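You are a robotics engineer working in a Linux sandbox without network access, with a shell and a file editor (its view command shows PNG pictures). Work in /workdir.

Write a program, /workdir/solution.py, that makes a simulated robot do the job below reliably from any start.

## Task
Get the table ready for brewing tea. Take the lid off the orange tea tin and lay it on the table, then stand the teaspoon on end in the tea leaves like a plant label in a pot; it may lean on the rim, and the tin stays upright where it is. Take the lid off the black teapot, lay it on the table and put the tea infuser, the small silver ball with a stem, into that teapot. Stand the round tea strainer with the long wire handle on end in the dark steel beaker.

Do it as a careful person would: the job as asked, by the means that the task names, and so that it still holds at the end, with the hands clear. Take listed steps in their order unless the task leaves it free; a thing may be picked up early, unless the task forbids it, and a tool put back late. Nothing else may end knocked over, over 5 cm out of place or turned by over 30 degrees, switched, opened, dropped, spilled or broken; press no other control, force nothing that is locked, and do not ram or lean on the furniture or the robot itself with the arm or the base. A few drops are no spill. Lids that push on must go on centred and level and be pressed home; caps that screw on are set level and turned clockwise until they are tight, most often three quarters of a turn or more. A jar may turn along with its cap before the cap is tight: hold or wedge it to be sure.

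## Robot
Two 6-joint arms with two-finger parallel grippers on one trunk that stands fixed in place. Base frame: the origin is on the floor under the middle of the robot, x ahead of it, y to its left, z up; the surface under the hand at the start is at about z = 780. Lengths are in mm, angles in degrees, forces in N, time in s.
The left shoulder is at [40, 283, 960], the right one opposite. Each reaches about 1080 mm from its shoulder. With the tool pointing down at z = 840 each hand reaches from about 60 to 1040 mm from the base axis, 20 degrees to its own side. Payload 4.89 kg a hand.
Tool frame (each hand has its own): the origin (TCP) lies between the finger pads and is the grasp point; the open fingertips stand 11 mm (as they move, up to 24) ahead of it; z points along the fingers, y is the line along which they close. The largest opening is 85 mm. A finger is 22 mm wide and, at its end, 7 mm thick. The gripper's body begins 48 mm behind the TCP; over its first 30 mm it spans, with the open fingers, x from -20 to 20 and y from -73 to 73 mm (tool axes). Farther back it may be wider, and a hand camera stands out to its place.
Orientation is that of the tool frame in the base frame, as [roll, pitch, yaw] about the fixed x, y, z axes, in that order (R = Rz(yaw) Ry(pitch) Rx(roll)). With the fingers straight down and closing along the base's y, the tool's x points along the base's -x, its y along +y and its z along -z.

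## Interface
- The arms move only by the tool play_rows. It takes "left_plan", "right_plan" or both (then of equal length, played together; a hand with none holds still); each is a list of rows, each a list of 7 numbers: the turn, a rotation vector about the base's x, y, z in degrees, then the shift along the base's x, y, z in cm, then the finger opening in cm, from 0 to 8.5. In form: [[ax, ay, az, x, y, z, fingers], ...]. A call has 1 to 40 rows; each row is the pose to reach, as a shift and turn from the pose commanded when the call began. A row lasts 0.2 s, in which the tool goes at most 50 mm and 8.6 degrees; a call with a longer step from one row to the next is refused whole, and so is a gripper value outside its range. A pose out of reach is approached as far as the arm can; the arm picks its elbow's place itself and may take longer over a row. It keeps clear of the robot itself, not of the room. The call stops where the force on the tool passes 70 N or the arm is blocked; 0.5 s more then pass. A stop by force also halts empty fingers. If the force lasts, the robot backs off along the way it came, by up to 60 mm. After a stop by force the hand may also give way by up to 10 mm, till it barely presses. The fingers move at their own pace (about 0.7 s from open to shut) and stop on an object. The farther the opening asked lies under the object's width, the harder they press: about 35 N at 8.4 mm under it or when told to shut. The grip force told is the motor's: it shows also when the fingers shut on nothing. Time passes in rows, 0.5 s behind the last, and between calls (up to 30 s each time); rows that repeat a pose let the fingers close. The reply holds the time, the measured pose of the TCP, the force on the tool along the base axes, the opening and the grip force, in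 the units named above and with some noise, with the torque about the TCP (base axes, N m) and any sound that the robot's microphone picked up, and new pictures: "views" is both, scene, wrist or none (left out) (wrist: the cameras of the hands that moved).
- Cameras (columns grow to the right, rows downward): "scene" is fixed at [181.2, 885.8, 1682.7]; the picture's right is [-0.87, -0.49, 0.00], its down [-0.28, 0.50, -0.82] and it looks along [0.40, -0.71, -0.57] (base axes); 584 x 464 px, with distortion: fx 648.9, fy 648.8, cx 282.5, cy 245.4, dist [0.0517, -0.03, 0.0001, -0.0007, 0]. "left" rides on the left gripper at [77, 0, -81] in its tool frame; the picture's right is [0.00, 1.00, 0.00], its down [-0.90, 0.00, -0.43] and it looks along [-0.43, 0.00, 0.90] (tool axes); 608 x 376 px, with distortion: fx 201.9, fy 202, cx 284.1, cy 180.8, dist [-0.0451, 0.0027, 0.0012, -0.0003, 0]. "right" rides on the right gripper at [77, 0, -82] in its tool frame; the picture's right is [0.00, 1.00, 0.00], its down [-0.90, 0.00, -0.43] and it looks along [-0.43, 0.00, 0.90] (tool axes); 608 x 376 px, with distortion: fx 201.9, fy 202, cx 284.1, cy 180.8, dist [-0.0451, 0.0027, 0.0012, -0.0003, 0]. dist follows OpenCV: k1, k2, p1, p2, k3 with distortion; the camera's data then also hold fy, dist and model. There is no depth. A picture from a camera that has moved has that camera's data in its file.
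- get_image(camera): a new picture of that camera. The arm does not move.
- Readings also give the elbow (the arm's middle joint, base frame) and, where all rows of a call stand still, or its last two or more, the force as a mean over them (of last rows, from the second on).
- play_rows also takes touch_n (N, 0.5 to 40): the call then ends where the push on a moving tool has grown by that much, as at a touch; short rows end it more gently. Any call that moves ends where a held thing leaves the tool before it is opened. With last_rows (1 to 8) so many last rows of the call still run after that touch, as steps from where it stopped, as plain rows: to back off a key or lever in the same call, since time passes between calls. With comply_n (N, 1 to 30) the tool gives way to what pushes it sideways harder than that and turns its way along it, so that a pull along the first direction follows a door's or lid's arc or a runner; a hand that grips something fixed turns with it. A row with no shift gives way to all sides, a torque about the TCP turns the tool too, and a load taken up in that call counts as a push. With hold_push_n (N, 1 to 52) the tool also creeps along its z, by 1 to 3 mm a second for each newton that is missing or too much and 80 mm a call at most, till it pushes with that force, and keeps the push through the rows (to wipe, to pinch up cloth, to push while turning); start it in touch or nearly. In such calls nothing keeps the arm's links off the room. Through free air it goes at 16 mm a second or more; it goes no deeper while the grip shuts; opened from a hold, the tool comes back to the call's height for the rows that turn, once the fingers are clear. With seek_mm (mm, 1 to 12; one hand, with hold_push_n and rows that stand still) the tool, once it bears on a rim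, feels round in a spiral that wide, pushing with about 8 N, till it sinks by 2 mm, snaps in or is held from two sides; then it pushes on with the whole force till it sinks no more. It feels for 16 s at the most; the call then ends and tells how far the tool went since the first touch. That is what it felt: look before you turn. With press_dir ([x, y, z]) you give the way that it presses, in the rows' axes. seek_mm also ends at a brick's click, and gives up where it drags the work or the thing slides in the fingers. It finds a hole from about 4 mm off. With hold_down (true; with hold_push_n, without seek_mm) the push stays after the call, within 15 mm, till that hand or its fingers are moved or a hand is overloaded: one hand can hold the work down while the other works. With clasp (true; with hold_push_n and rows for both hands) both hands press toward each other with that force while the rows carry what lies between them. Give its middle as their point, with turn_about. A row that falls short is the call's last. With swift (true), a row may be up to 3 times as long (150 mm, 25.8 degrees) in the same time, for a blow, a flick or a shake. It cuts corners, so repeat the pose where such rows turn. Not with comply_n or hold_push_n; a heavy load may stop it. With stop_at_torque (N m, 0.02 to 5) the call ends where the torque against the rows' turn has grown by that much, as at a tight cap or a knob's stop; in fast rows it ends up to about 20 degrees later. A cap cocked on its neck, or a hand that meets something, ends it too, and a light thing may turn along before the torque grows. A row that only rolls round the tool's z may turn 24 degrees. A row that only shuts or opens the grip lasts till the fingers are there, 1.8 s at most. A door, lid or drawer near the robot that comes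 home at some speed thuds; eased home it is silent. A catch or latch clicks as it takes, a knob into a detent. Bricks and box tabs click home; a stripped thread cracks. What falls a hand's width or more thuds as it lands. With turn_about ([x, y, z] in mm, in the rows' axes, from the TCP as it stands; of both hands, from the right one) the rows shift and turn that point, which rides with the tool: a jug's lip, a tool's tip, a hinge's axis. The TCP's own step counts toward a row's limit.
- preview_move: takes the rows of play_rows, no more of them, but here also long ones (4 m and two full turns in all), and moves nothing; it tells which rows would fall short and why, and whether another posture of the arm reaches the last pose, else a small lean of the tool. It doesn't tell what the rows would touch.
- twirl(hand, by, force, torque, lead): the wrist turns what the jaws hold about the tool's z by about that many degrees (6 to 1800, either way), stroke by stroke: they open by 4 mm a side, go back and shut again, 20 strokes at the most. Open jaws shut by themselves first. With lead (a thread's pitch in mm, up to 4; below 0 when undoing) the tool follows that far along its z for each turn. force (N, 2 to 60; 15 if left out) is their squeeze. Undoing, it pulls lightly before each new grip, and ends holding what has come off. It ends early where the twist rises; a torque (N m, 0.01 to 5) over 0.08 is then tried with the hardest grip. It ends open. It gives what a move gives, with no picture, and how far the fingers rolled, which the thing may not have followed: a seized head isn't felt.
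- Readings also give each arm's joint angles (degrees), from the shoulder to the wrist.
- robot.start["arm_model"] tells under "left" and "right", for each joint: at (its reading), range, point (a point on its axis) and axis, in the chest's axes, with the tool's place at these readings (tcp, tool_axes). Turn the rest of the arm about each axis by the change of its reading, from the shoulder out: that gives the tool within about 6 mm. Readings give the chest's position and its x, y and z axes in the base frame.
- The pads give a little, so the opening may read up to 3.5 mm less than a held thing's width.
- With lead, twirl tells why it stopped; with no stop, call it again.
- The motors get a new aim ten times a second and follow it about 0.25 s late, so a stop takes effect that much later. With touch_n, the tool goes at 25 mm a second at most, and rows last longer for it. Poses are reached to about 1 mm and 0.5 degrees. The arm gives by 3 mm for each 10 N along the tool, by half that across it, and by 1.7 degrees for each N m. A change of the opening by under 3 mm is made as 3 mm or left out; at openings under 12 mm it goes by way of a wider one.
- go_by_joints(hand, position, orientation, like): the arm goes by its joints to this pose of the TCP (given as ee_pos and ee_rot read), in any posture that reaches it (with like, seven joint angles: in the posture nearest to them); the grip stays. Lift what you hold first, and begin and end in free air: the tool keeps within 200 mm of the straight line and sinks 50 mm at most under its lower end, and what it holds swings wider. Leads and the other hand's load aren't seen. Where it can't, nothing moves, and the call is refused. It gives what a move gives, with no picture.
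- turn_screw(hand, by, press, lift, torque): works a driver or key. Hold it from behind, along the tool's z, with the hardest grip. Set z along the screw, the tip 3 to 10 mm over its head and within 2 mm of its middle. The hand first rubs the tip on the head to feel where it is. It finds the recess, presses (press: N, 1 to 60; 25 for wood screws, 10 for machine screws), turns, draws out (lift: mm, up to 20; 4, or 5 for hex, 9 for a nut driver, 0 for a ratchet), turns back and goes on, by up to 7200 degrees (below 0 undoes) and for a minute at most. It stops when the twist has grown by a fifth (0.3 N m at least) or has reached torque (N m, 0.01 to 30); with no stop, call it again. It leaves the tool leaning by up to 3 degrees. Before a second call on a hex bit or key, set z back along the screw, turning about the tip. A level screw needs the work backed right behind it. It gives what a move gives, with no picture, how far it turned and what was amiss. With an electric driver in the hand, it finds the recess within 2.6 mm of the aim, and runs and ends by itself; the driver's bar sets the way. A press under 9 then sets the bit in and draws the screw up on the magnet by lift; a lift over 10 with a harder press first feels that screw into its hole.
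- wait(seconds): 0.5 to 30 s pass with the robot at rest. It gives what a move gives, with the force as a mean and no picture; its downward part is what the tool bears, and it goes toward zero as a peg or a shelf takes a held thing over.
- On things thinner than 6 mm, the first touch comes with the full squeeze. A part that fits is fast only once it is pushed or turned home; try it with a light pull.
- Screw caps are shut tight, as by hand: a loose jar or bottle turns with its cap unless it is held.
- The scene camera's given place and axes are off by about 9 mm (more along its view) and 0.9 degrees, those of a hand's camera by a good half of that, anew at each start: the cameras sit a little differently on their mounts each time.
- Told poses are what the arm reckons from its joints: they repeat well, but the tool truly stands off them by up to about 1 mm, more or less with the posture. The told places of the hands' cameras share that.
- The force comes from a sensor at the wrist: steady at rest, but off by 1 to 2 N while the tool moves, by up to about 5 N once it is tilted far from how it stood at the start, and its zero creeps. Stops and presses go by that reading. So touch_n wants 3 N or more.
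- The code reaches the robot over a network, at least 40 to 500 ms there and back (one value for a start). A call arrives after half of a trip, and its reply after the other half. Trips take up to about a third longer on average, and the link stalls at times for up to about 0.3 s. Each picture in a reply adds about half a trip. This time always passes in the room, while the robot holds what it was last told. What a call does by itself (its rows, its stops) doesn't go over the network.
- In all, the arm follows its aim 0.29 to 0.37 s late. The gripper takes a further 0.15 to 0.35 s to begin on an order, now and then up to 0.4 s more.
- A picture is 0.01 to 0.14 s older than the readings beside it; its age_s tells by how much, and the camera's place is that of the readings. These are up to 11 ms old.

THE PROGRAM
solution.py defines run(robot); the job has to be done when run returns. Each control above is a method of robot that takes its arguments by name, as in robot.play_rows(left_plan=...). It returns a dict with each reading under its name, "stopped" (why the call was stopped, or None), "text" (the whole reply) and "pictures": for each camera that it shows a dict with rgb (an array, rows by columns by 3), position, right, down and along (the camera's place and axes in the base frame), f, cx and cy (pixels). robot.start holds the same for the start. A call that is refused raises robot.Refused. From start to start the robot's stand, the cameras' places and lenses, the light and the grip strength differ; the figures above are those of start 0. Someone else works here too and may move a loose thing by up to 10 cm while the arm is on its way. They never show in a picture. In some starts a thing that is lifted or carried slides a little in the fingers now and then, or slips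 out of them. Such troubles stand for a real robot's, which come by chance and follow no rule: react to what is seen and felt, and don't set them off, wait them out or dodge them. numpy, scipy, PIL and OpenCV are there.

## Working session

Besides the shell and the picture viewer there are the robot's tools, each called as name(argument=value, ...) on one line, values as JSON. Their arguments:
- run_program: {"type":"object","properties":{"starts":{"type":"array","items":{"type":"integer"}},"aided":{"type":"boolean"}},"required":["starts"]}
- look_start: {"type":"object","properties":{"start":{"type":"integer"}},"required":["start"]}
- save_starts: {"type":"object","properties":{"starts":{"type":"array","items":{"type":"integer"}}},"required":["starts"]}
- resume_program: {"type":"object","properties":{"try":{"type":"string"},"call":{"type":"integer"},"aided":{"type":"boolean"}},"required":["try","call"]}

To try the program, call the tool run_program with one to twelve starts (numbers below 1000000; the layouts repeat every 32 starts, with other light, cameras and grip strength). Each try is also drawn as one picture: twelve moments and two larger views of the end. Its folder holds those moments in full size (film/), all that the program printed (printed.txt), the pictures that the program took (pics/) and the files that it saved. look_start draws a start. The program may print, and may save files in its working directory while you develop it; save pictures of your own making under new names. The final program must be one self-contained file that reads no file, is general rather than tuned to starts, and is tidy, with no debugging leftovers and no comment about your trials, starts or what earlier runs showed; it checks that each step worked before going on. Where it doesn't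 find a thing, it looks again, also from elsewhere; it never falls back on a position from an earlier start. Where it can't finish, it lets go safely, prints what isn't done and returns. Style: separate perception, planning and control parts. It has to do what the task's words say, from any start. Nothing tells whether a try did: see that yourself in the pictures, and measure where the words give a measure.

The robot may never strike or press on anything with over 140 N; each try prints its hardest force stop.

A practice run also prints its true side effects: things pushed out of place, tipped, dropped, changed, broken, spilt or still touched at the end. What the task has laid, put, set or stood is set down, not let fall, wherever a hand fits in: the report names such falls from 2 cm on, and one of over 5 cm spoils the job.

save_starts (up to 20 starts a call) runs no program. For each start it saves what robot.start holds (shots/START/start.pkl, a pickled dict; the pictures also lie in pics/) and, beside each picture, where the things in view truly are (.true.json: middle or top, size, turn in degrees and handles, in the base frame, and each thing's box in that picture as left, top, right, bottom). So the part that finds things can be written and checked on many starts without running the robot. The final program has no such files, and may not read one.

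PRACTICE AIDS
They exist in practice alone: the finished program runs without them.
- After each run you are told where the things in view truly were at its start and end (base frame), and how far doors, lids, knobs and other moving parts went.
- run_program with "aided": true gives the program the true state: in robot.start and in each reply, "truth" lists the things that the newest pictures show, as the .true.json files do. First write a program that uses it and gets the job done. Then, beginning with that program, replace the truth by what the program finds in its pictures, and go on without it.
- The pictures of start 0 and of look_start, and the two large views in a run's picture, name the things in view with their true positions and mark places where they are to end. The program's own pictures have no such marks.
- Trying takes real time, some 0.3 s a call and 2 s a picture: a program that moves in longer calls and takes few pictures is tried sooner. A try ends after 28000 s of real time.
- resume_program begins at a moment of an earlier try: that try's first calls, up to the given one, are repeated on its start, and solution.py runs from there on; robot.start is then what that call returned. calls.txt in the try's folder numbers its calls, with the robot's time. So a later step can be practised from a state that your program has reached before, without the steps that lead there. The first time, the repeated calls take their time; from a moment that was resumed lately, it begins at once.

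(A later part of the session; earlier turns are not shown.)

```bash
cd /workdir/dev && cat src/00*.py src/10_geometry.py src/20_camera.py src/25_match.py 2>/dev/null
```

```text
"""Sets the table for brewing tea with a two-armed robot.

Parts: geometry, perception (what lies where), planning (which poses and
paths are free), control (rows for the arms) and the job itself.
Lengths are in mm and angles in degrees; poses are in the base frame.
"""
from collections import namedtuple
from itertools import combinations, product

import cv2
import numpy as np
from scipy.ndimage import maximum_filter
from scipy.optimize import least_squares
from scipy.spatial.transform import Rotation

# =============================================================================
# Geometry
# =============================================================================

TABLE = 780.0
UP = np.array([0.0, 0.0, 1.0])
HANDS = ("left", "right")


class Trouble(Exception):
    """A step did not go as planned; the message says how."""


class Slip(Trouble):
    """A held thing has left the fingers."""


class NoRoom(Trouble):
    """No pose or path is both within reach and clear."""


class GiveUp(Trouble):
    """Trying again would not help."""


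def vec(x, y, z):
    return np.array([x, y, z], float)


def unit(v):
    return v / np.linalg.norm(v, axis=-1, keepdims=True)


def turn(axis, degrees):
    """The rotation by so many degrees about an axis."""
    return Rotation.from_rotvec(np.radians(degrees) * unit(np.asarray(axis, float))).as_matrix()


def turn_vector(R):
    return Rotation.from_matrix(R).as_rotvec(degrees=True)


def level(heading):
    """The horizontal direction with this heading."""
    return vec(np.cos(np.radians(heading)), np.sin(np.radians(heading)), 0)


def heading_of(v):
    return float(np.degrees(np.arctan2(v[1], v[0])))


class Pose(namedtuple("Pose", "p R")):
    """A frame: its origin p and its axes, the columns of R."""

    def __matmul__(self, other):
        return Pose(self.p + self.R @ other.p, self.R @ other.R)

    def inverse(self):
        return Pose(-self.R.T @ self.p, self.R.T)

    def at(self, points):
        """Where points given in this frame lie."""
        return self.p + np.asarray(points, float) @ self.R.T

    def shifted(self, by):
        return Pose(self.p + by, self.R)

    def turned(self, R, about):
        return Pose(about + R @ (self.p - about), R @ self.R)

    def backed(self, by):
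        """Drawn back along its own z."""
        return self.shifted(-by * self.R[:, 2])

    @property
    def yaw(self):
        return heading_of(self.R[:, 0])


def moved_balls(pose, balls):
    """Balls (x, y, z, r) given in a frame, in the frame that it lies in."""
    return np.column_stack([pose.at(balls[:, :3]), balls[:, 3]])


def offset(a, b):
    """How far two poses are apart; two degrees count as a millimetre."""
    return np.linalg.norm(a.p - b.p) + np.linalg.norm(turn_vector(a.R @ b.R.T)) / 2


def standing(x, y, yaw=0.0, height=0.0):
    """The frame of a thing that stands upright at some height over the table."""
    return Pose(vec(x, y, TABLE + height), turn(UP, yaw))


def aimed(heading, slope):
    """Tool axes that point along heading and down by slope, the camera underneath.

    Past a slope of 90 the tool points back, toward its camera's side.
    """
    z = level(heading) * np.cos(np.radians(slope)) - UP * np.sin(np.radians(slope))
    y = level(heading + 90)
    return np.column_stack([np.cross(y, z), y, z])


def fingertip(opening):
    """How far the fingertips stand ahead of the TCP at this opening."""
    return float(np.sqrt(57.15 ** 2 - (opening / 2 - 5.2) ** 2) - 32.6)


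# =============================================================================
# Perception: pictures and the cameras' mounts
# =============================================================================

def blurred(image, sigma):
    return cv2.GaussianBlur(image, (0, 0), sigma)


def gripper_hulls(opening):
    """Convex pieces that cover the gripper, as corners in the tool frame."""
    half, tip = opening / 2, fingertip(opening)
    finger = [(half, tip), (half + 9, tip), (half + 17, tip - 20), (half + 17, tip - 38),
              (half, tip - 38)]
    links = [(half + 7, tip - 36), (half + 30, tip - 42), (half + 33, tip - 50), (66, -72),
             (12, -72), (half + 4, tip - 48)]
    palm = [(0, -50), (30, -50), (30, -70), (0, -70)]
    return [np.array([(x, side * y, z) for x in (-depth, depth) for y, z in outline])
            for side in (-1, 1) for outline, depth in ((finger, 11), (links, 14), (palm, 20))]


class View:
    """A picture of a hand's camera, with the place that it was taken from."""

    def __init__(self, picture, tool, opening):
        self.rgb = np.asarray(picture["rgb"], np.float32) / 255
        self.size = self.rgb.shape[1], self.rgb.shape[0]
        self.lens = np.array([[picture["f"], 0, picture["cx"]],
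                              [0, picture.get("fy", picture["f"]), picture["cy"]], [0, 0, 1]])
        self.distortion = np.array(picture.get("dist", np.zeros(5)), float)
        axes = np.column_stack([picture[axis] for axis in ("right", "down", "along")])
        self.told = Pose(np.array(picture["position"], float), Rotation.from_matrix(axes).as_matrix())
        self.tool, self.opening = tool, opening
        self.mount(np.zeros(6), margin=14)

    def corrected(self, error):
        """The camera's pose given its mount's error: a shift and a turn in its own axes."""
        return self.told @ Pose(error[:3], Rotation.from_rotvec(error[3:], degrees=True).as_matrix())

    def mount(self, error, margin=3):
        """Takes the mount's error into account and marks what the gripper leaves clear."""
        self.camera = self.corrected(error)
        covered = np.zeros(self.rgb.shape[:2], np.uint8)
        for hull in gripper_hulls(self.opening):
            corners = np.column_stack(self.project(self.tool.at(hull), reach=np.inf))
            cv2.fillConvexPoly(covered, cv2.convexHull(corners.round().astype(np.int32)), 1)
        covered = cv2.dilate(covered, np.ones((2 * margin + 1, 2 * margin + 1), np.uint8))
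        covered[:2], covered[-2:], covered[:, :2], covered[:, -2:] = 1, 1, 1, 1
        self.clear = (1 - covered).astype(np.float32)
        self.maps = {}

    def pixels(self, local, reach=2.3):
        """Columns and rows of points given in the camera's axes; far out if they are not in view."""
        depth = np.maximum(local[..., 2], 1e-3)
        x, y = local[..., 0] / depth, local[..., 1] / depth
        square = x * x + y * y
        hidden = square > reach ** 2
        square = np.minimum(square, 5.3)
        k1, k2, p1, p2, k3 = map(float, self.distortion)
        (fx, _, cx), (_, fy, cy) = self.lens[:2].tolist()
        gain = 1 + square * (k1 + square * (k2 + square * k3)) + 2 * (p1 * y + p2 * x)
        return (np.where(hidden, -99, fx * (x * gain + p2 * square) + cx).astype(np.float32),
                np.where(hidden, -99, fy * (y * gain + p1 * square) + cy).astype(np.float32))

    def project(self, points, reach=2.3):
        return self.pixels((points - self.camera.p) @ self.camera.R, reach)

    def sample(self, image, points):
        """An image's values where a grid of points is seen; zero outside the picture."""
        return cv2.remap(image, *self.project(points), cv2.INTER_LINEAR)


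def table_grid(centre, reach, step):
    """Points of the table in a square about a centre; x grows with the row, y with the column."""
    steps = np.arange(-reach, reach + step / 2, step)
    x, y = np.meshgrid(centre[0] + steps, centre[1] + steps, indexing="ij")
    return np.stack([x, y, np.full_like(x, TABLE)], -1)


def wood_grain(view, grid):
    """The table's grain as seen from straight above, and where the view shows it."""
    shade = np.log(blurred(view.rgb, 0.7) + 0.02) @ np.float32([0.3, 0.4, 0.3])
    flat = view.sample(shade, grid)
    steep = unit(view.camera.p - grid)[..., 2] > 0.6
    shown = steep & (view.sample(view.clear, grid) > 0.99)
    return np.clip(blurred(flat, 1.0) - blurred(flat, 4.0), -0.08, 0.08), shown


def grain_matches(first, second, grid, size=16, reach=9):
    """Pairs of table points that show the same grain in two flattened views."""
    (one, one_shown), (two, two_shown) = first, second
    step, wide, pairs = grid[1, 0, 0] - grid[0, 0, 0], size + reach, []
    for row in range(wide, grid.shape[0] - wide, size):
        for column in range(wide, grid.shape[1] - wide, size):
            patch = np.s_[row - size:row + size + 1, column - size:column + size + 1]
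            window = np.s_[row - wide:row + wide + 1, column - wide:column + wide + 1]
            if not (one_shown[patch].all() and two_shown[window].all()):
                continue
            fit = cv2.matchTemplate(two[window], one[patch], cv2.TM_CCOEFF_NORMED)
            peak = np.array(np.unravel_index(fit.argmax(), fit.shape))
            if fit.max() < 0.55 or peak.min() == 0 or peak.max() == 2 * reach:
                continue
            near = fit[peak[0] - 1:peak[0] + 2, peak[1] - 1:peak[1] + 2]
            fine = [(a - c) / (2 * (a - 2 * b + c)) for a, b, c in (near[:, 1], near[1])]
            shift = (peak - reach + fine) * step
            pairs.append((grid[row, column], grid[row, column] + (*shift, 0)))
    return np.array(pairs).reshape(-1, 2, 3)


def calibrate(views):
    """The error of a camera's mount: the one with which its views agree on the table's grain."""
    grid = table_grid(np.mean([view.camera.p for view in views], axis=0), 440, 2.0)
    error, spread = np.zeros(6), np.array([3, 3, 6, 0.35, 0.35, 0.35])
    for reach in (9, 4):
        grains, rays = [wood_grain(view, grid) for view in views], []
        for a, b in combinations(range(len(views)), 2):
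            pairs = grain_matches(grains[a], grains[b], grid, reach=reach)
            rays.append([(views[k], views[k].camera.inverse().at(pairs[:, end]))
                         for end, k in enumerate((a, b))])

        def landing(view, ray, error):
            camera = view.corrected(error)
            way = ray @ camera.R.T
            return camera.p[:2] + way[:, :2] * (TABLE - camera.p[2]) / way[:, 2:]

        def misfit(error):
            apart = [(landing(*a, error) - landing(*b, error)).ravel() for a, b in rays]
            return np.concatenate(apart + [error / spread / 2])

        for scale in (3.0, 0.6):
            error = least_squares(misfit, error, loss="cauchy", f_scale=scale, x_scale=spread).x
        for view in views:
            view.mount(error)
    return error, int((np.abs(misfit(error)) < 1).sum() // 2)


# =============================================================================
# Perception: matching a thing's outline and colours to pictures
# =============================================================================

def ramp(value, zero, one):
    return np.clip((value - zero) / (one - zero), 0, 1)


def edge_map(view):
    """Per pixel, how clearly an edge or a thin line runs there: (cos 2a, sin 2a) times 0 to 1."""
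    red, green, blue = np.moveaxis(blurred(view.rgb, 0.8), 2, 0)
    shades = np.log(np.dstack([red + 0.06, green + 0.05, blue + 0.1]))
    across, down = (cv2.Sobel(shades, cv2.CV_32F, *order) for order in ((1, 0), (0, 1)))
    tensor = blurred(np.dstack([(down * down - across * across).sum(2), (-2 * across * down).sum(2),
                                (down * down + across * across).sum(2)]), 0.8)
    faint = 12 * np.median(tensor[..., 2][view.clear > 0])
    return tensor[..., :2] / (tensor[..., 2:] + faint)


def colour_map(view, colour):
    """Per pixel, how much it has a colour, from 0 to 1."""
    rgb = blurred(view.rgb, 1.0)
    red, green, blue = np.moveaxis(np.log(rgb + 0.015), 2, 0)
    light = green - np.median(green[view.clear > 0])
    neutral = ramp(red - green, 0.2, 0.08) * ramp(green - blue, 0.55, 0.3)
    if colour == "gold":
        gold = ramp(green - blue, 0.5, 0.9) * ramp(red - green, 0.32, 0.2) * ramp(light, 0, 0.4)
        return np.maximum(gold, 0.7 * ramp(rgb[..., 1], 0.8, 0.95))
    return {"steel": neutral * ramp(light, -0.2, 0.3), "grey": neutral,
            "dark": ramp(light, 0, -0.6), "black": ramp(light, -0.8, -1.4)}[colour]


def evidence(view, kind, sigma):
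    """A map ("edge" or a colour) blurred by sigma pixels; its last layer is the visibility."""
    grade = max(0, int(round(2 * np.log2(max(sigma, 0.1)) + 2)))
    if (kind, grade) not in view.maps:
        if grade:
            found = blurred(evidence(view, kind, 0), 2 ** (grade / 2 - 1))
        else:
            values = edge_map(view) if kind == "edge" else colour_map(view, kind)
            found = np.dstack([values, np.ones_like(view.clear)]) * view.clear[..., None]
        view.maps[kind, grade] = found.astype(np.float32)
    return view.maps[kind, grade]


def line(points, weight=1.0, outward=False):
    """Samples along a polyline: rows of place, direction, facing and weight.

    An outward line runs anticlockwise round a wall and shows only from outside.
    """
    points = np.asarray(points, float)
    along = np.r_[0, np.cumsum(np.linalg.norm(np.diff(points, axis=0), axis=1))]
    stations = np.linspace(0, along[-1], max(2, int(along[-1] / 4)) + 1)
    ends = np.column_stack([np.interp(stations, along, column) for column in points.T])
    way = unit(np.diff(ends, axis=0))
    middles = (stations[1:] + stations[:-1]) / 2
    places = np.column_stack([np.interp(middles, along, column) for column in points.T])
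    return np.column_stack([places, way, np.cross(way, UP) * outward, np.full(len(way), weight)])


def oval(radius, height, x=0.0, width=None, count=48):
    angles = np.linspace(0, 2 * np.pi, count + 1)
    return np.column_stack([x + radius * np.cos(angles), (width or radius) * np.sin(angles),
                            np.full(count + 1, height)])


def rounded_square(half, corner, height):
    arc = oval(corner, height, count=24)[:7] + (half - corner, half - corner, 0)
    points = np.vstack([arc @ turn(UP, quarter * 90).T for quarter in range(4)])
    return np.vstack([points, points[:1]])


def mirrored(points):
    return np.array(points, float) * (1, -1, 1)


class Look:
    """How a thing looks, in its own frame: its lines, its round bodies and its colour."""

    def __init__(self, lines, colour, spots, globes=(), weight=0.5):
        self.lines = np.vstack(lines).astype(np.float32)
        self.colour, self.spots, self.weight = colour, np.array(spots, np.float32), weight
        self.globes = [(np.float32(centre), np.float32(radii), part) for centre, radii, part in globes]

    def outline(self, eyes, stride):
        """Places, directions and weights of the line samples as seen from eyes (its own frame)."""
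        lines, count = self.lines[::stride], len(eyes)
        facing = eyes @ lines[:, 6:9].T >= (lines[:, :3] * lines[:, 6:9]).sum(axis=1)
        parts = [(np.broadcast_to(lines[:, :3], (count, len(lines), 3)),
                  np.broadcast_to(lines[:, 3:6], (count, len(lines), 3)), facing * lines[:, 9])]
        for centre, radii, weight in self.globes:
            eye = ((eyes - centre) / radii)[:, None]
            nearness = np.minimum(1 / (eye * eye).sum(axis=2, keepdims=True), 1)
            u = unit(np.cross(eye, np.float32([0.6, 0.8, 0.0]) + 1e-3))
            v = unit(np.cross(eye, u))
            samples = max(6, int(1.5 * radii[0] / stride))
            angles = np.linspace(0, 2 * np.pi, samples, False, dtype=np.float32)[:, None]
            rim = eye * nearness + np.sqrt(1 - nearness) * (u * np.cos(angles) + v * np.sin(angles))
            parts.append((centre + rim * radii, (v * np.cos(angles) - u * np.sin(angles)) * radii,
                          np.full((count, samples), weight, np.float32)))
        return [np.concatenate(column, axis=1) for column in zip(*parts)]

    def fit(self, views, places, turns, slack=0.0):
        """How well each of some poses agrees with the views, up to 1; slack (mm) blurs them."""
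        sums = np.zeros((4, len(places)))
        stride = max(1, int(slack / 2))
        for view in views:
            origins = ((places - view.camera.p) @ view.camera.R).astype(np.float32)
            axes = (turns.transpose(0, 2, 1) @ view.camera.R).astype(np.float32)
            distance = np.linalg.norm(origins + self.spots.mean(axis=0) @ axes, axis=1)
            trust = np.minimum(1, 280 / distance) ** 2
            sigma = 0.4 * slack * view.lens[0, 0] / np.percentile(distance, 30)
            points, ways, weights = self.outline(-(axes @ origins[..., None])[..., 0], stride)
            local, ways = origins[:, None] + points @ axes, ways @ axes
            du, dv = (ways[..., k] * local[..., 2] - local[..., k] * ways[..., 2] for k in (0, 1))
            seen = cv2.remap(evidence(view, "edge", sigma), *view.pixels(local), cv2.INTER_LINEAR)
            agree = seen[..., 0] * (du * du - dv * dv) + seen[..., 1] * 2 * du * dv
            agree /= du * du + dv * dv + 1e-3
            weights = weights * (trust / weights.sum(axis=1))[:, None]
            spots = cv2.remap(evidence(view, self.colour, sigma),
                              *view.pixels(origins[:, None] + self.spots @ axes), cv2.INTER_LINEAR)
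            sums += [(weights * agree).sum(axis=1), (weights * seen[..., 2]).sum(axis=1),
                     *(trust * spots.mean(axis=1).T)]
        edges, colours = sums[0::2] / (sums[1::2] + 0.12)
        return edges * (1 - self.weight + self.weight * colours) + 0.1 * colours * np.minimum(sums[1], 1)


Match = namedtuple("Match", "fit pose")


def search(look, views, frame, rest, shifts, turns, allowed=None):
    """The poses of a thing that agree best with the views, the best first.

    The thing may be off its pose rest, given in a frame, by up to shifts along
    and turns about that frame's axes. allowed(places) rules places out.
    """
    limits = np.array([*shifts, *turns], float)
    squares = (rest.at(look.lines[:, :3]) ** 2).mean(axis=0)
    per_mm = np.r_[1, 1, 1, np.degrees(1 / np.maximum(np.sqrt(squares.sum() - squares), 20))]
    slack = float(np.clip((limits / per_mm).max() / 2.5, 1.5, 8))

    def posed(offsets):
        R = frame.R @ Rotation.from_rotvec(offsets[:, 3:], degrees=True).as_matrix()
        return frame.at(offsets[:, :3]) + R @ rest.p, R @ rest.R

    def fits(offsets, slack):
        found = np.full(len(offsets), -1.0)
        for first in range(0, len(offsets), 4000):
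            places, R = posed(offsets[first:first + 4000])
            good = np.flatnonzero(allowed(places) if allowed else np.ones(len(places)))
            if len(good):
                found[first + good] = look.fit(views, places[good], R[good], slack)
        return found

    def lattice(axes):
        return np.stack(np.meshgrid(*axes, indexing="ij"), -1)

    grid = lattice([np.linspace(-limit, limit, 2 * int(np.ceil(limit / step)) + 1)
                    for limit, step in zip(limits, slack * per_mm)])
    found = fits(grid.reshape(-1, 6), slack).reshape(grid.shape[:-1])
    peaks = (found == maximum_filter(found, 3)) & (found > -1)
    offsets = grid[peaks][np.argsort(-found[peaks])[:40]]
    moves = lattice([(-1, 0, 1) if limit else (0,) for limit in limits]).reshape(-1, 6) * per_mm
    while len(offsets) and slack > 0.3:
        slack /= 2
        for _ in range(2):
            tried = np.clip(offsets[:, None] + slack * moves, -limits, limits)
            found = fits(tried.reshape(-1, 6), slack).reshape(len(offsets), -1)
            offsets, found = tried[np.arange(len(tried)), found.argmax(axis=1)], found.max(axis=1)
        order = np.argsort(-found)[:max(3, len(offsets) // 2)]
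        offsets, found = offsets[order], found[order]
    return [Match(float(fit), Pose(p, R)) for fit, p, R in zip(found, *posed(offsets))] if len(offsets) else []
```

```bash
cd /workdir/dev && cat src/30_things.py src/35_sight.py
```

```text
# =============================================================================
# The things: how they look, how much room they take and where they are held
# =============================================================================
# A thing has a form for each way in which it can rest. A form's frame has its
# z up and its origin under the thing's roundest part; x points away from the
# handle, or along the teapot's spout.

LID_SEAT = 98.0      # both lids have their lower edge this high on their vessels
Form = namedtuple("Form", "look least symmetry balls height carrier hub foot head top lean",
                  defaults=(0.0, None, None, None, None, None, 0.0))
Form.__doc__ = """One way in which a thing rests.

look, least: how it looks, and the least fit that counts as seeing it.
symmetry: the turn after which it looks the same; 0 if it is round.
balls: rows of x, y, z, r that cover it, and how far its top is above each.
height, carrier: how high its frame is, and the vessel that it then rests on.
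hub: a round part of its look, which is quicker to find than the whole.
foot, head: the end on which it is to stand, and the part by which it is held.
top: the look of the part that shows when it stands in its vessel.
lean: how far it is leant toward the hand before it is let go there.
"""
Place = namedtuple("Place", "form pose")


def both_sides(points, weight=1.0):
    return [line(points, weight), line(mirrored(points), weight)]


def disc(radius, height):
    return np.vstack([oval(radius, height, count=6)[1:], (0, 0, height)])


def square_balls(half, height, radius, top):
    return np.array([(x, y, height, radius, top) for x in (-half, 0, half) for y in (-half, 0, half)])


def tin_walls(base):
    return [line(rounded_square(37.2, 14.5, base + 2), 0.6, outward=True),
            line(rounded_square(36, 15, base + 93), 0.4, outward=True)]


def tin_lid(walls, **more):
    lines = [line(rounded_square(38, 14.5, 17)), line(rounded_square(38.3, 15, 2), outward=True)]
    return Form(Look(lines + walls, "gold", disc(24, 17), weight=0.6), 0.42, 90,
                square_balls(28, 9, 14, 9), head=vec(0, 0, 7), **more)


def shut_teapot_look(limbs):
    """The teapot with its lid on, in the lid's frame; with or without its handle and spout."""
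    arc = np.radians(np.linspace(70, 260, 20))
    handle = np.column_stack([-72.5 + 35.5 * np.cos(arc), np.full(20, 5.5), -39 + 27 * np.sin(arc)])
    lines = [line(oval(40.4, 8.7), 0.6), line(oval(8.5, 30.7), 1.5)]
    if limbs:
        lines += both_sides(handle, 0.6) + both_sides([(84, 12, -50), (107, 7.5, -2)])
    return Look(lines, "dark", disc(40, -18), [((0, 0, -44), (61.5, 61.5, 60), 1.0)], weight=0.4)


def teapot_lid(look, symmetry, **more):
    rim = np.column_stack([oval(20, 12, count=8)[1:], np.full((8, 2), (20, 10))])
    return Form(look, 0.2, symmetry, np.vstack([rim, (0, 0, 27, 9, 9)]), head=vec(0, 0, 32), **more)


def strainer(plane, dome):
    """The strainer with its ring and handle in a plane; its dome is on that side of the plane."""
    handle = plane.at([(-143.4, 0, 0), (-143, 4, 0), (-139, 7.7, 0), (-53, 6.2, 0), (-37, 9.5, 0)])
    ring, mesh = line(plane.at(oval(36.4, 0))), plane.at(disc(20, 3 * dome))
    wire = [(*plane.at((x, 0, 1)), 9, 3) for x in (*range(-134, -30, 15), 41)]
    return Form(Look([ring, *both_sides(handle, 0.7)], "steel", mesh), 0.42, 360,
                np.array([*wire, (*plane.at((5, 0, 10 * dome)), 34, 20)]),
                hub=Look([line(oval(36.4, plane.p[2]))], "steel", disc(20, plane.p[2])),
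                foot=plane.at((-141.5, 0, 0)), head=plane.at((5.7, 0, 0)),
                top=Look([ring], "grey", mesh, weight=0.3), lean=-12 * dome)


def infuser(look, least, symmetry, foot, axis):
    """The infuser with its stem along an axis from its foot."""
    balls = [(*(foot + along * axis), radius, radius - 1)
             for along, radius in ((20, 23), (58, 8), (78, 8), (101, 9))]
    knob = Look([line([foot + 80 * axis, foot + 92 * axis], 0.5)], "dark", [foot + 103 * axis],
                [(foot + 103 * axis, (8.7, 8.7, 8.7), 1.0)], weight=0)
    return Form(look, least, symmetry, np.array(balls), foot=foot, head=foot + 101 * axis, top=knob)


def spoon():
    handle = [(-116, 0, 3), (-113, 4.7, 2), (-88, 4.1, 4.4), (-23, 2.7, 14)]
    spots = [(-105, 0, 3), (-67, 0, 7), (-11, 0, 9), (1, 6, 9), (1, -6, 9), (13, 0, 9)]
    balls = [(x, 0, 6, 8, 6) for x in range(-109, -22, 14)] + [(x, 0, 7, 15, 7) for x in (-9, 8)]
    return Form(Look([line(oval(21.3, 12, width=14.9)), *both_sides(handle)], "grey", spots), 0.45, 360,
                np.array(balls), foot=vec(23, 0, 7), head=vec(-90, 0, 4),
                top=Look(both_sides(handle[:3]), "grey", spots[:1], weight=0))


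INFUSER_TOP = [line(oval(21.8, 34.5)), line(oval(4.9, 111.8), 0.7), line(oval(8.7, 106.6), 0.7),
               line([(0, 0, 36), (0, 0, 90)], 0.5)]
INFUSER_SIDE = [*both_sides([(15, 20, 21), (-16, 20.5, 21)]), line([(-22, 0, 22), (-74, 0, 24)], 2.0),
                *both_sides([(-78, 8, 24), (-89, 8, 24)]),
                *(line(oval(20, 0)[14:35, ::-1] * (1, 1, -1) + (x, 0, 21), 0.6) for x in (17, -17))]
FORMS = {
    "tin": [Form(Look([line(rounded_square(36, 15, 113)), *tin_walls(0)], "grey", disc(22, 113)),
                 0.42, 90, square_balls(20, 100, 18, 13))],
    "tin lid": [tin_lid(tin_walls(-LID_SEAT), height=LID_SEAT, carrier="tin"), tin_lid([])],
    "teapot": [Form(Look([line(oval(34.9, 104.6))], "black", disc(24, 104)), 0.35, 0,
                    np.array([(0, 0, 50, 63, 57), (75, 0, 50, 18, 18), (102, 0, 92, 15, 15),
                              (-80, 0, 75, 14, 20), (-100, 0, 70, 14, 20)]))],
    "teapot lid": [teapot_lid(shut_teapot_look(limbs=True), 360, height=LID_SEAT, carrier="teapot",
                              hub=shut_teapot_look(limbs=False)),
                   teapot_lid(Look([line(oval(38.7, 7.6)), line(oval(8.5, 30.7))], "dark",
                                   disc(24, 14), weight=0.3), 0)],
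    "beaker": [Form(Look([line(oval(36.8, 102.5))], "grey", disc(24, 102)), 0.45, 0,
                    np.array([(0, 0, 66, 39, 39)]))],
    "infuser": [infuser(Look(INFUSER_TOP, "steel", disc(13, 34.5)), 0.45, 0, vec(0, 0, 0), UP),
                infuser(Look(INFUSER_SIDE, "steel", disc(10, 36)), 0.5, 360,
                        vec(17.5, 0, 21), unit(vec(-1, 0, 0.03)))],
    "strainer": [strainer(Pose(vec(0, 0, 35.6), turn((0, 1, 0), -14)), dome=-1),
                 strainer(Pose(vec(0, 0, 2.5), np.eye(3)), dome=1)],
    "spoon": [spoon()],
}

# How wide a thing reads in the fingers, their opening round it, and how far they reach past its head.
Grasp = namedtuple("Grasp", "width opening depth")
GRASPS = {"tin lid": Grasp(81.6, 85, 3), "teapot lid": Grasp(18, 45, 9), "spoon": Grasp(8.4, 28, 9),
          "infuser": Grasp(16, 45, 9), "strainer": Grasp(64.5, 85, 15)}
TIN_WIDTH = 73.6

# Where a thing is to stand: the vessel, its floor's height and its rim, how far past the
# middle the foot goes, and the opening that lets go of the thing there.
Stand = namedtuple("Stand", "vessel floor rim beyond opening")
STANDS = {"spoon": Stand("tin", 4, line(rounded_square(35, 4, 113))[:, :3], 12, 24),
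          "infuser": Stand("teapot", 7, line(oval(36, 107))[:, :3], 0, 26),
          "strainer": Stand("beaker", 4, line(oval(37, 105))[:, :3], 0, 85)}


# =============================================================================
# Perception: what is where
# =============================================================================

HERE = Pose(np.zeros(3), np.eye(3))


class Sight:
    """Keeps the latest views, and the places of the things as found in them."""

    def __init__(self):
        self.mounts = {}     # the error of each camera's mount
        self.views = []
        self.places = {}

    def add(self, hand, picture):
        view = View(picture, hand.pose, hand.opening)
        if hand.name in self.mounts:
            view.mount(self.mounts[hand.name])
        self.views = [*self.views[-29:], view]
        return view

    def note(self, thing, form, pose):
        self.places[thing] = Place(form, pose)
        if form.carrier:
            self.places[form.carrier] = Place(FORMS[form.carrier][0], pose.shifted(-form.height * UP))

    def _others(self, thing, form):
        """Balls over the known things, but for this one and what it rests on or carries."""
        balls = [moved_balls(place.pose, place.form.balls) for other, place in self.places.items()
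                 if other not in (thing, form.carrier) and place.form.carrier != thing]
        return np.vstack(balls) if balls else np.zeros((0, 4))

    def _allowed(self, thing, form, views):
        """A test of where a form may be: where its colour shows and is not a known thing's."""
        height, others = form.look.spots[:, 2].mean() * UP, self._others(thing, form)

        def allowed(places):
            spots, back = np.unique(places.round(1) + height, axis=0, return_inverse=True)
            colour = np.zeros((len(spots), 2))
            for view in views:
                rays, balls = spots - view.camera.p, others[:, :3] - view.camera.p
                aside = (balls ** 2).sum(axis=1) - (unit(rays) @ balls.T) ** 2
                free = (aside > (others[:, 3] - 4) ** 2).all(axis=1)
                trust = free * np.minimum(1, 280 / np.linalg.norm(rays, axis=1)) ** 2
                colour += trust[:, None] * view.sample(evidence(view, form.look.colour, 2), spots[None])[0]
            return (colour[:, 0] > 0.25 * (colour[:, 1] + 0.12))[back.ravel()]
        return allowed

    def _matches(self, thing, form, views, around, reach):
        frame = standing(*around.p[:2], around.yaw, form.height)
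        swing, allowed = (0, 0, form.symmetry / 2), self._allowed(thing, form, views)
        if form.hub is None:
            return search(form.look, views, frame, HERE, (reach, reach, 0), swing, allowed)[:1]
        hubs = []
        for match in search(form.hub, views, frame, HERE, (reach, reach, 0), (0, 0, 0), allowed):
            if all(np.linalg.norm(match.pose.p - hub.p) > 10 for hub in hubs):
                hubs.append(match.pose)
        return [search(form.look, views, hub, HERE, (9, 9, 0), swing)[0] for hub in hubs]

    def _nearby(self, thing, view):
        form, pose = self.places[thing]
        return search(form.look, [view], pose, HERE, (10, 10, 0), (0, 0, 10 * bool(form.symmetry)))[0]

    def _is_open(self, vessel, views):
        if vessel not in self.places:
            return False
        return any(self._nearby(vessel, view).fit > 0.55 for view in views)

    def find(self, thing, views, around, reach, forms=None):
        """Seeks a thing in any of its forms within reach of a pose; returns whether it is there."""
        forms = forms or [form for form in FORMS[thing] if not self._is_open(form.carrier, views)]
        found = [(match.fit / form.least, form, match.pose) for form in forms
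                 for match in self._matches(thing, form, views, around, reach)]
        sureness, form, pose = max(found, key=lambda entry: entry[0], default=(0, None, None))
        if sureness >= 1:
            self.note(thing, form, pose)
        return sureness >= 1

    def follow(self, thing, view):
        """Measures a thing's place anew; returns how far it has moved, infinity if it is not seen."""
        form, before = self.places[thing]
        match = self._nearby(thing, view)
        if match.fit >= form.least and offset(match.pose, before) < 9:
            self.note(thing, form, match.pose)
        elif not self.find(thing, [view], before, 130, [form]):
            return np.inf
        return offset(self.places[thing].pose, before)

    def stays(self, thing, view):
        """Whether a thing that may be partly hidden is still in its place."""
        form, before = self.places[thing]
        match = self._nearby(thing, view)
        return match.fit >= 0.65 * form.least and offset(match.pose, before) < 10

    def stands(self, thing, form, pose, views, lean=15):
        """Whether a thing is seen standing in its vessel, leaning by at most so much from a pose."""
        foot = Pose(pose.at(form.foot), np.eye(3))
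        match = search(form.top, views, foot, foot.inverse() @ pose, (0, 0, 0), (lean, lean, 3 * lean))[0]
        if match.fit >= 0.42:
            self.note(thing, form, match.pose)
        return match.fit >= 0.42

    def is_bare(self, spot, radius):
        """Whether one of the last three views of a spot shows plain wood all round it."""
        grid = table_grid(spot, radius, 4.0)
        points, verdicts = grid[np.linalg.norm(grid[..., :2] - spot, axis=2) < radius][None], []
        for view in reversed(self.views):
            if unit(view.camera.p - points)[..., 2].min() > 0.4 and view.sample(view.clear, points).min() > 0:
                edges = np.linalg.norm(view.sample(evidence(view, "edge", 0), points)[0, :, :2], axis=1)
                grey = view.sample(evidence(view, "grey", 0), points)[0, :, 0]
                verdicts.append((edges > 0.6).mean() < 0.03 and grey.mean() < 0.5)
                if verdicts[-1] or len(verdicts) == 3:
                    break
        return any(verdicts)
```

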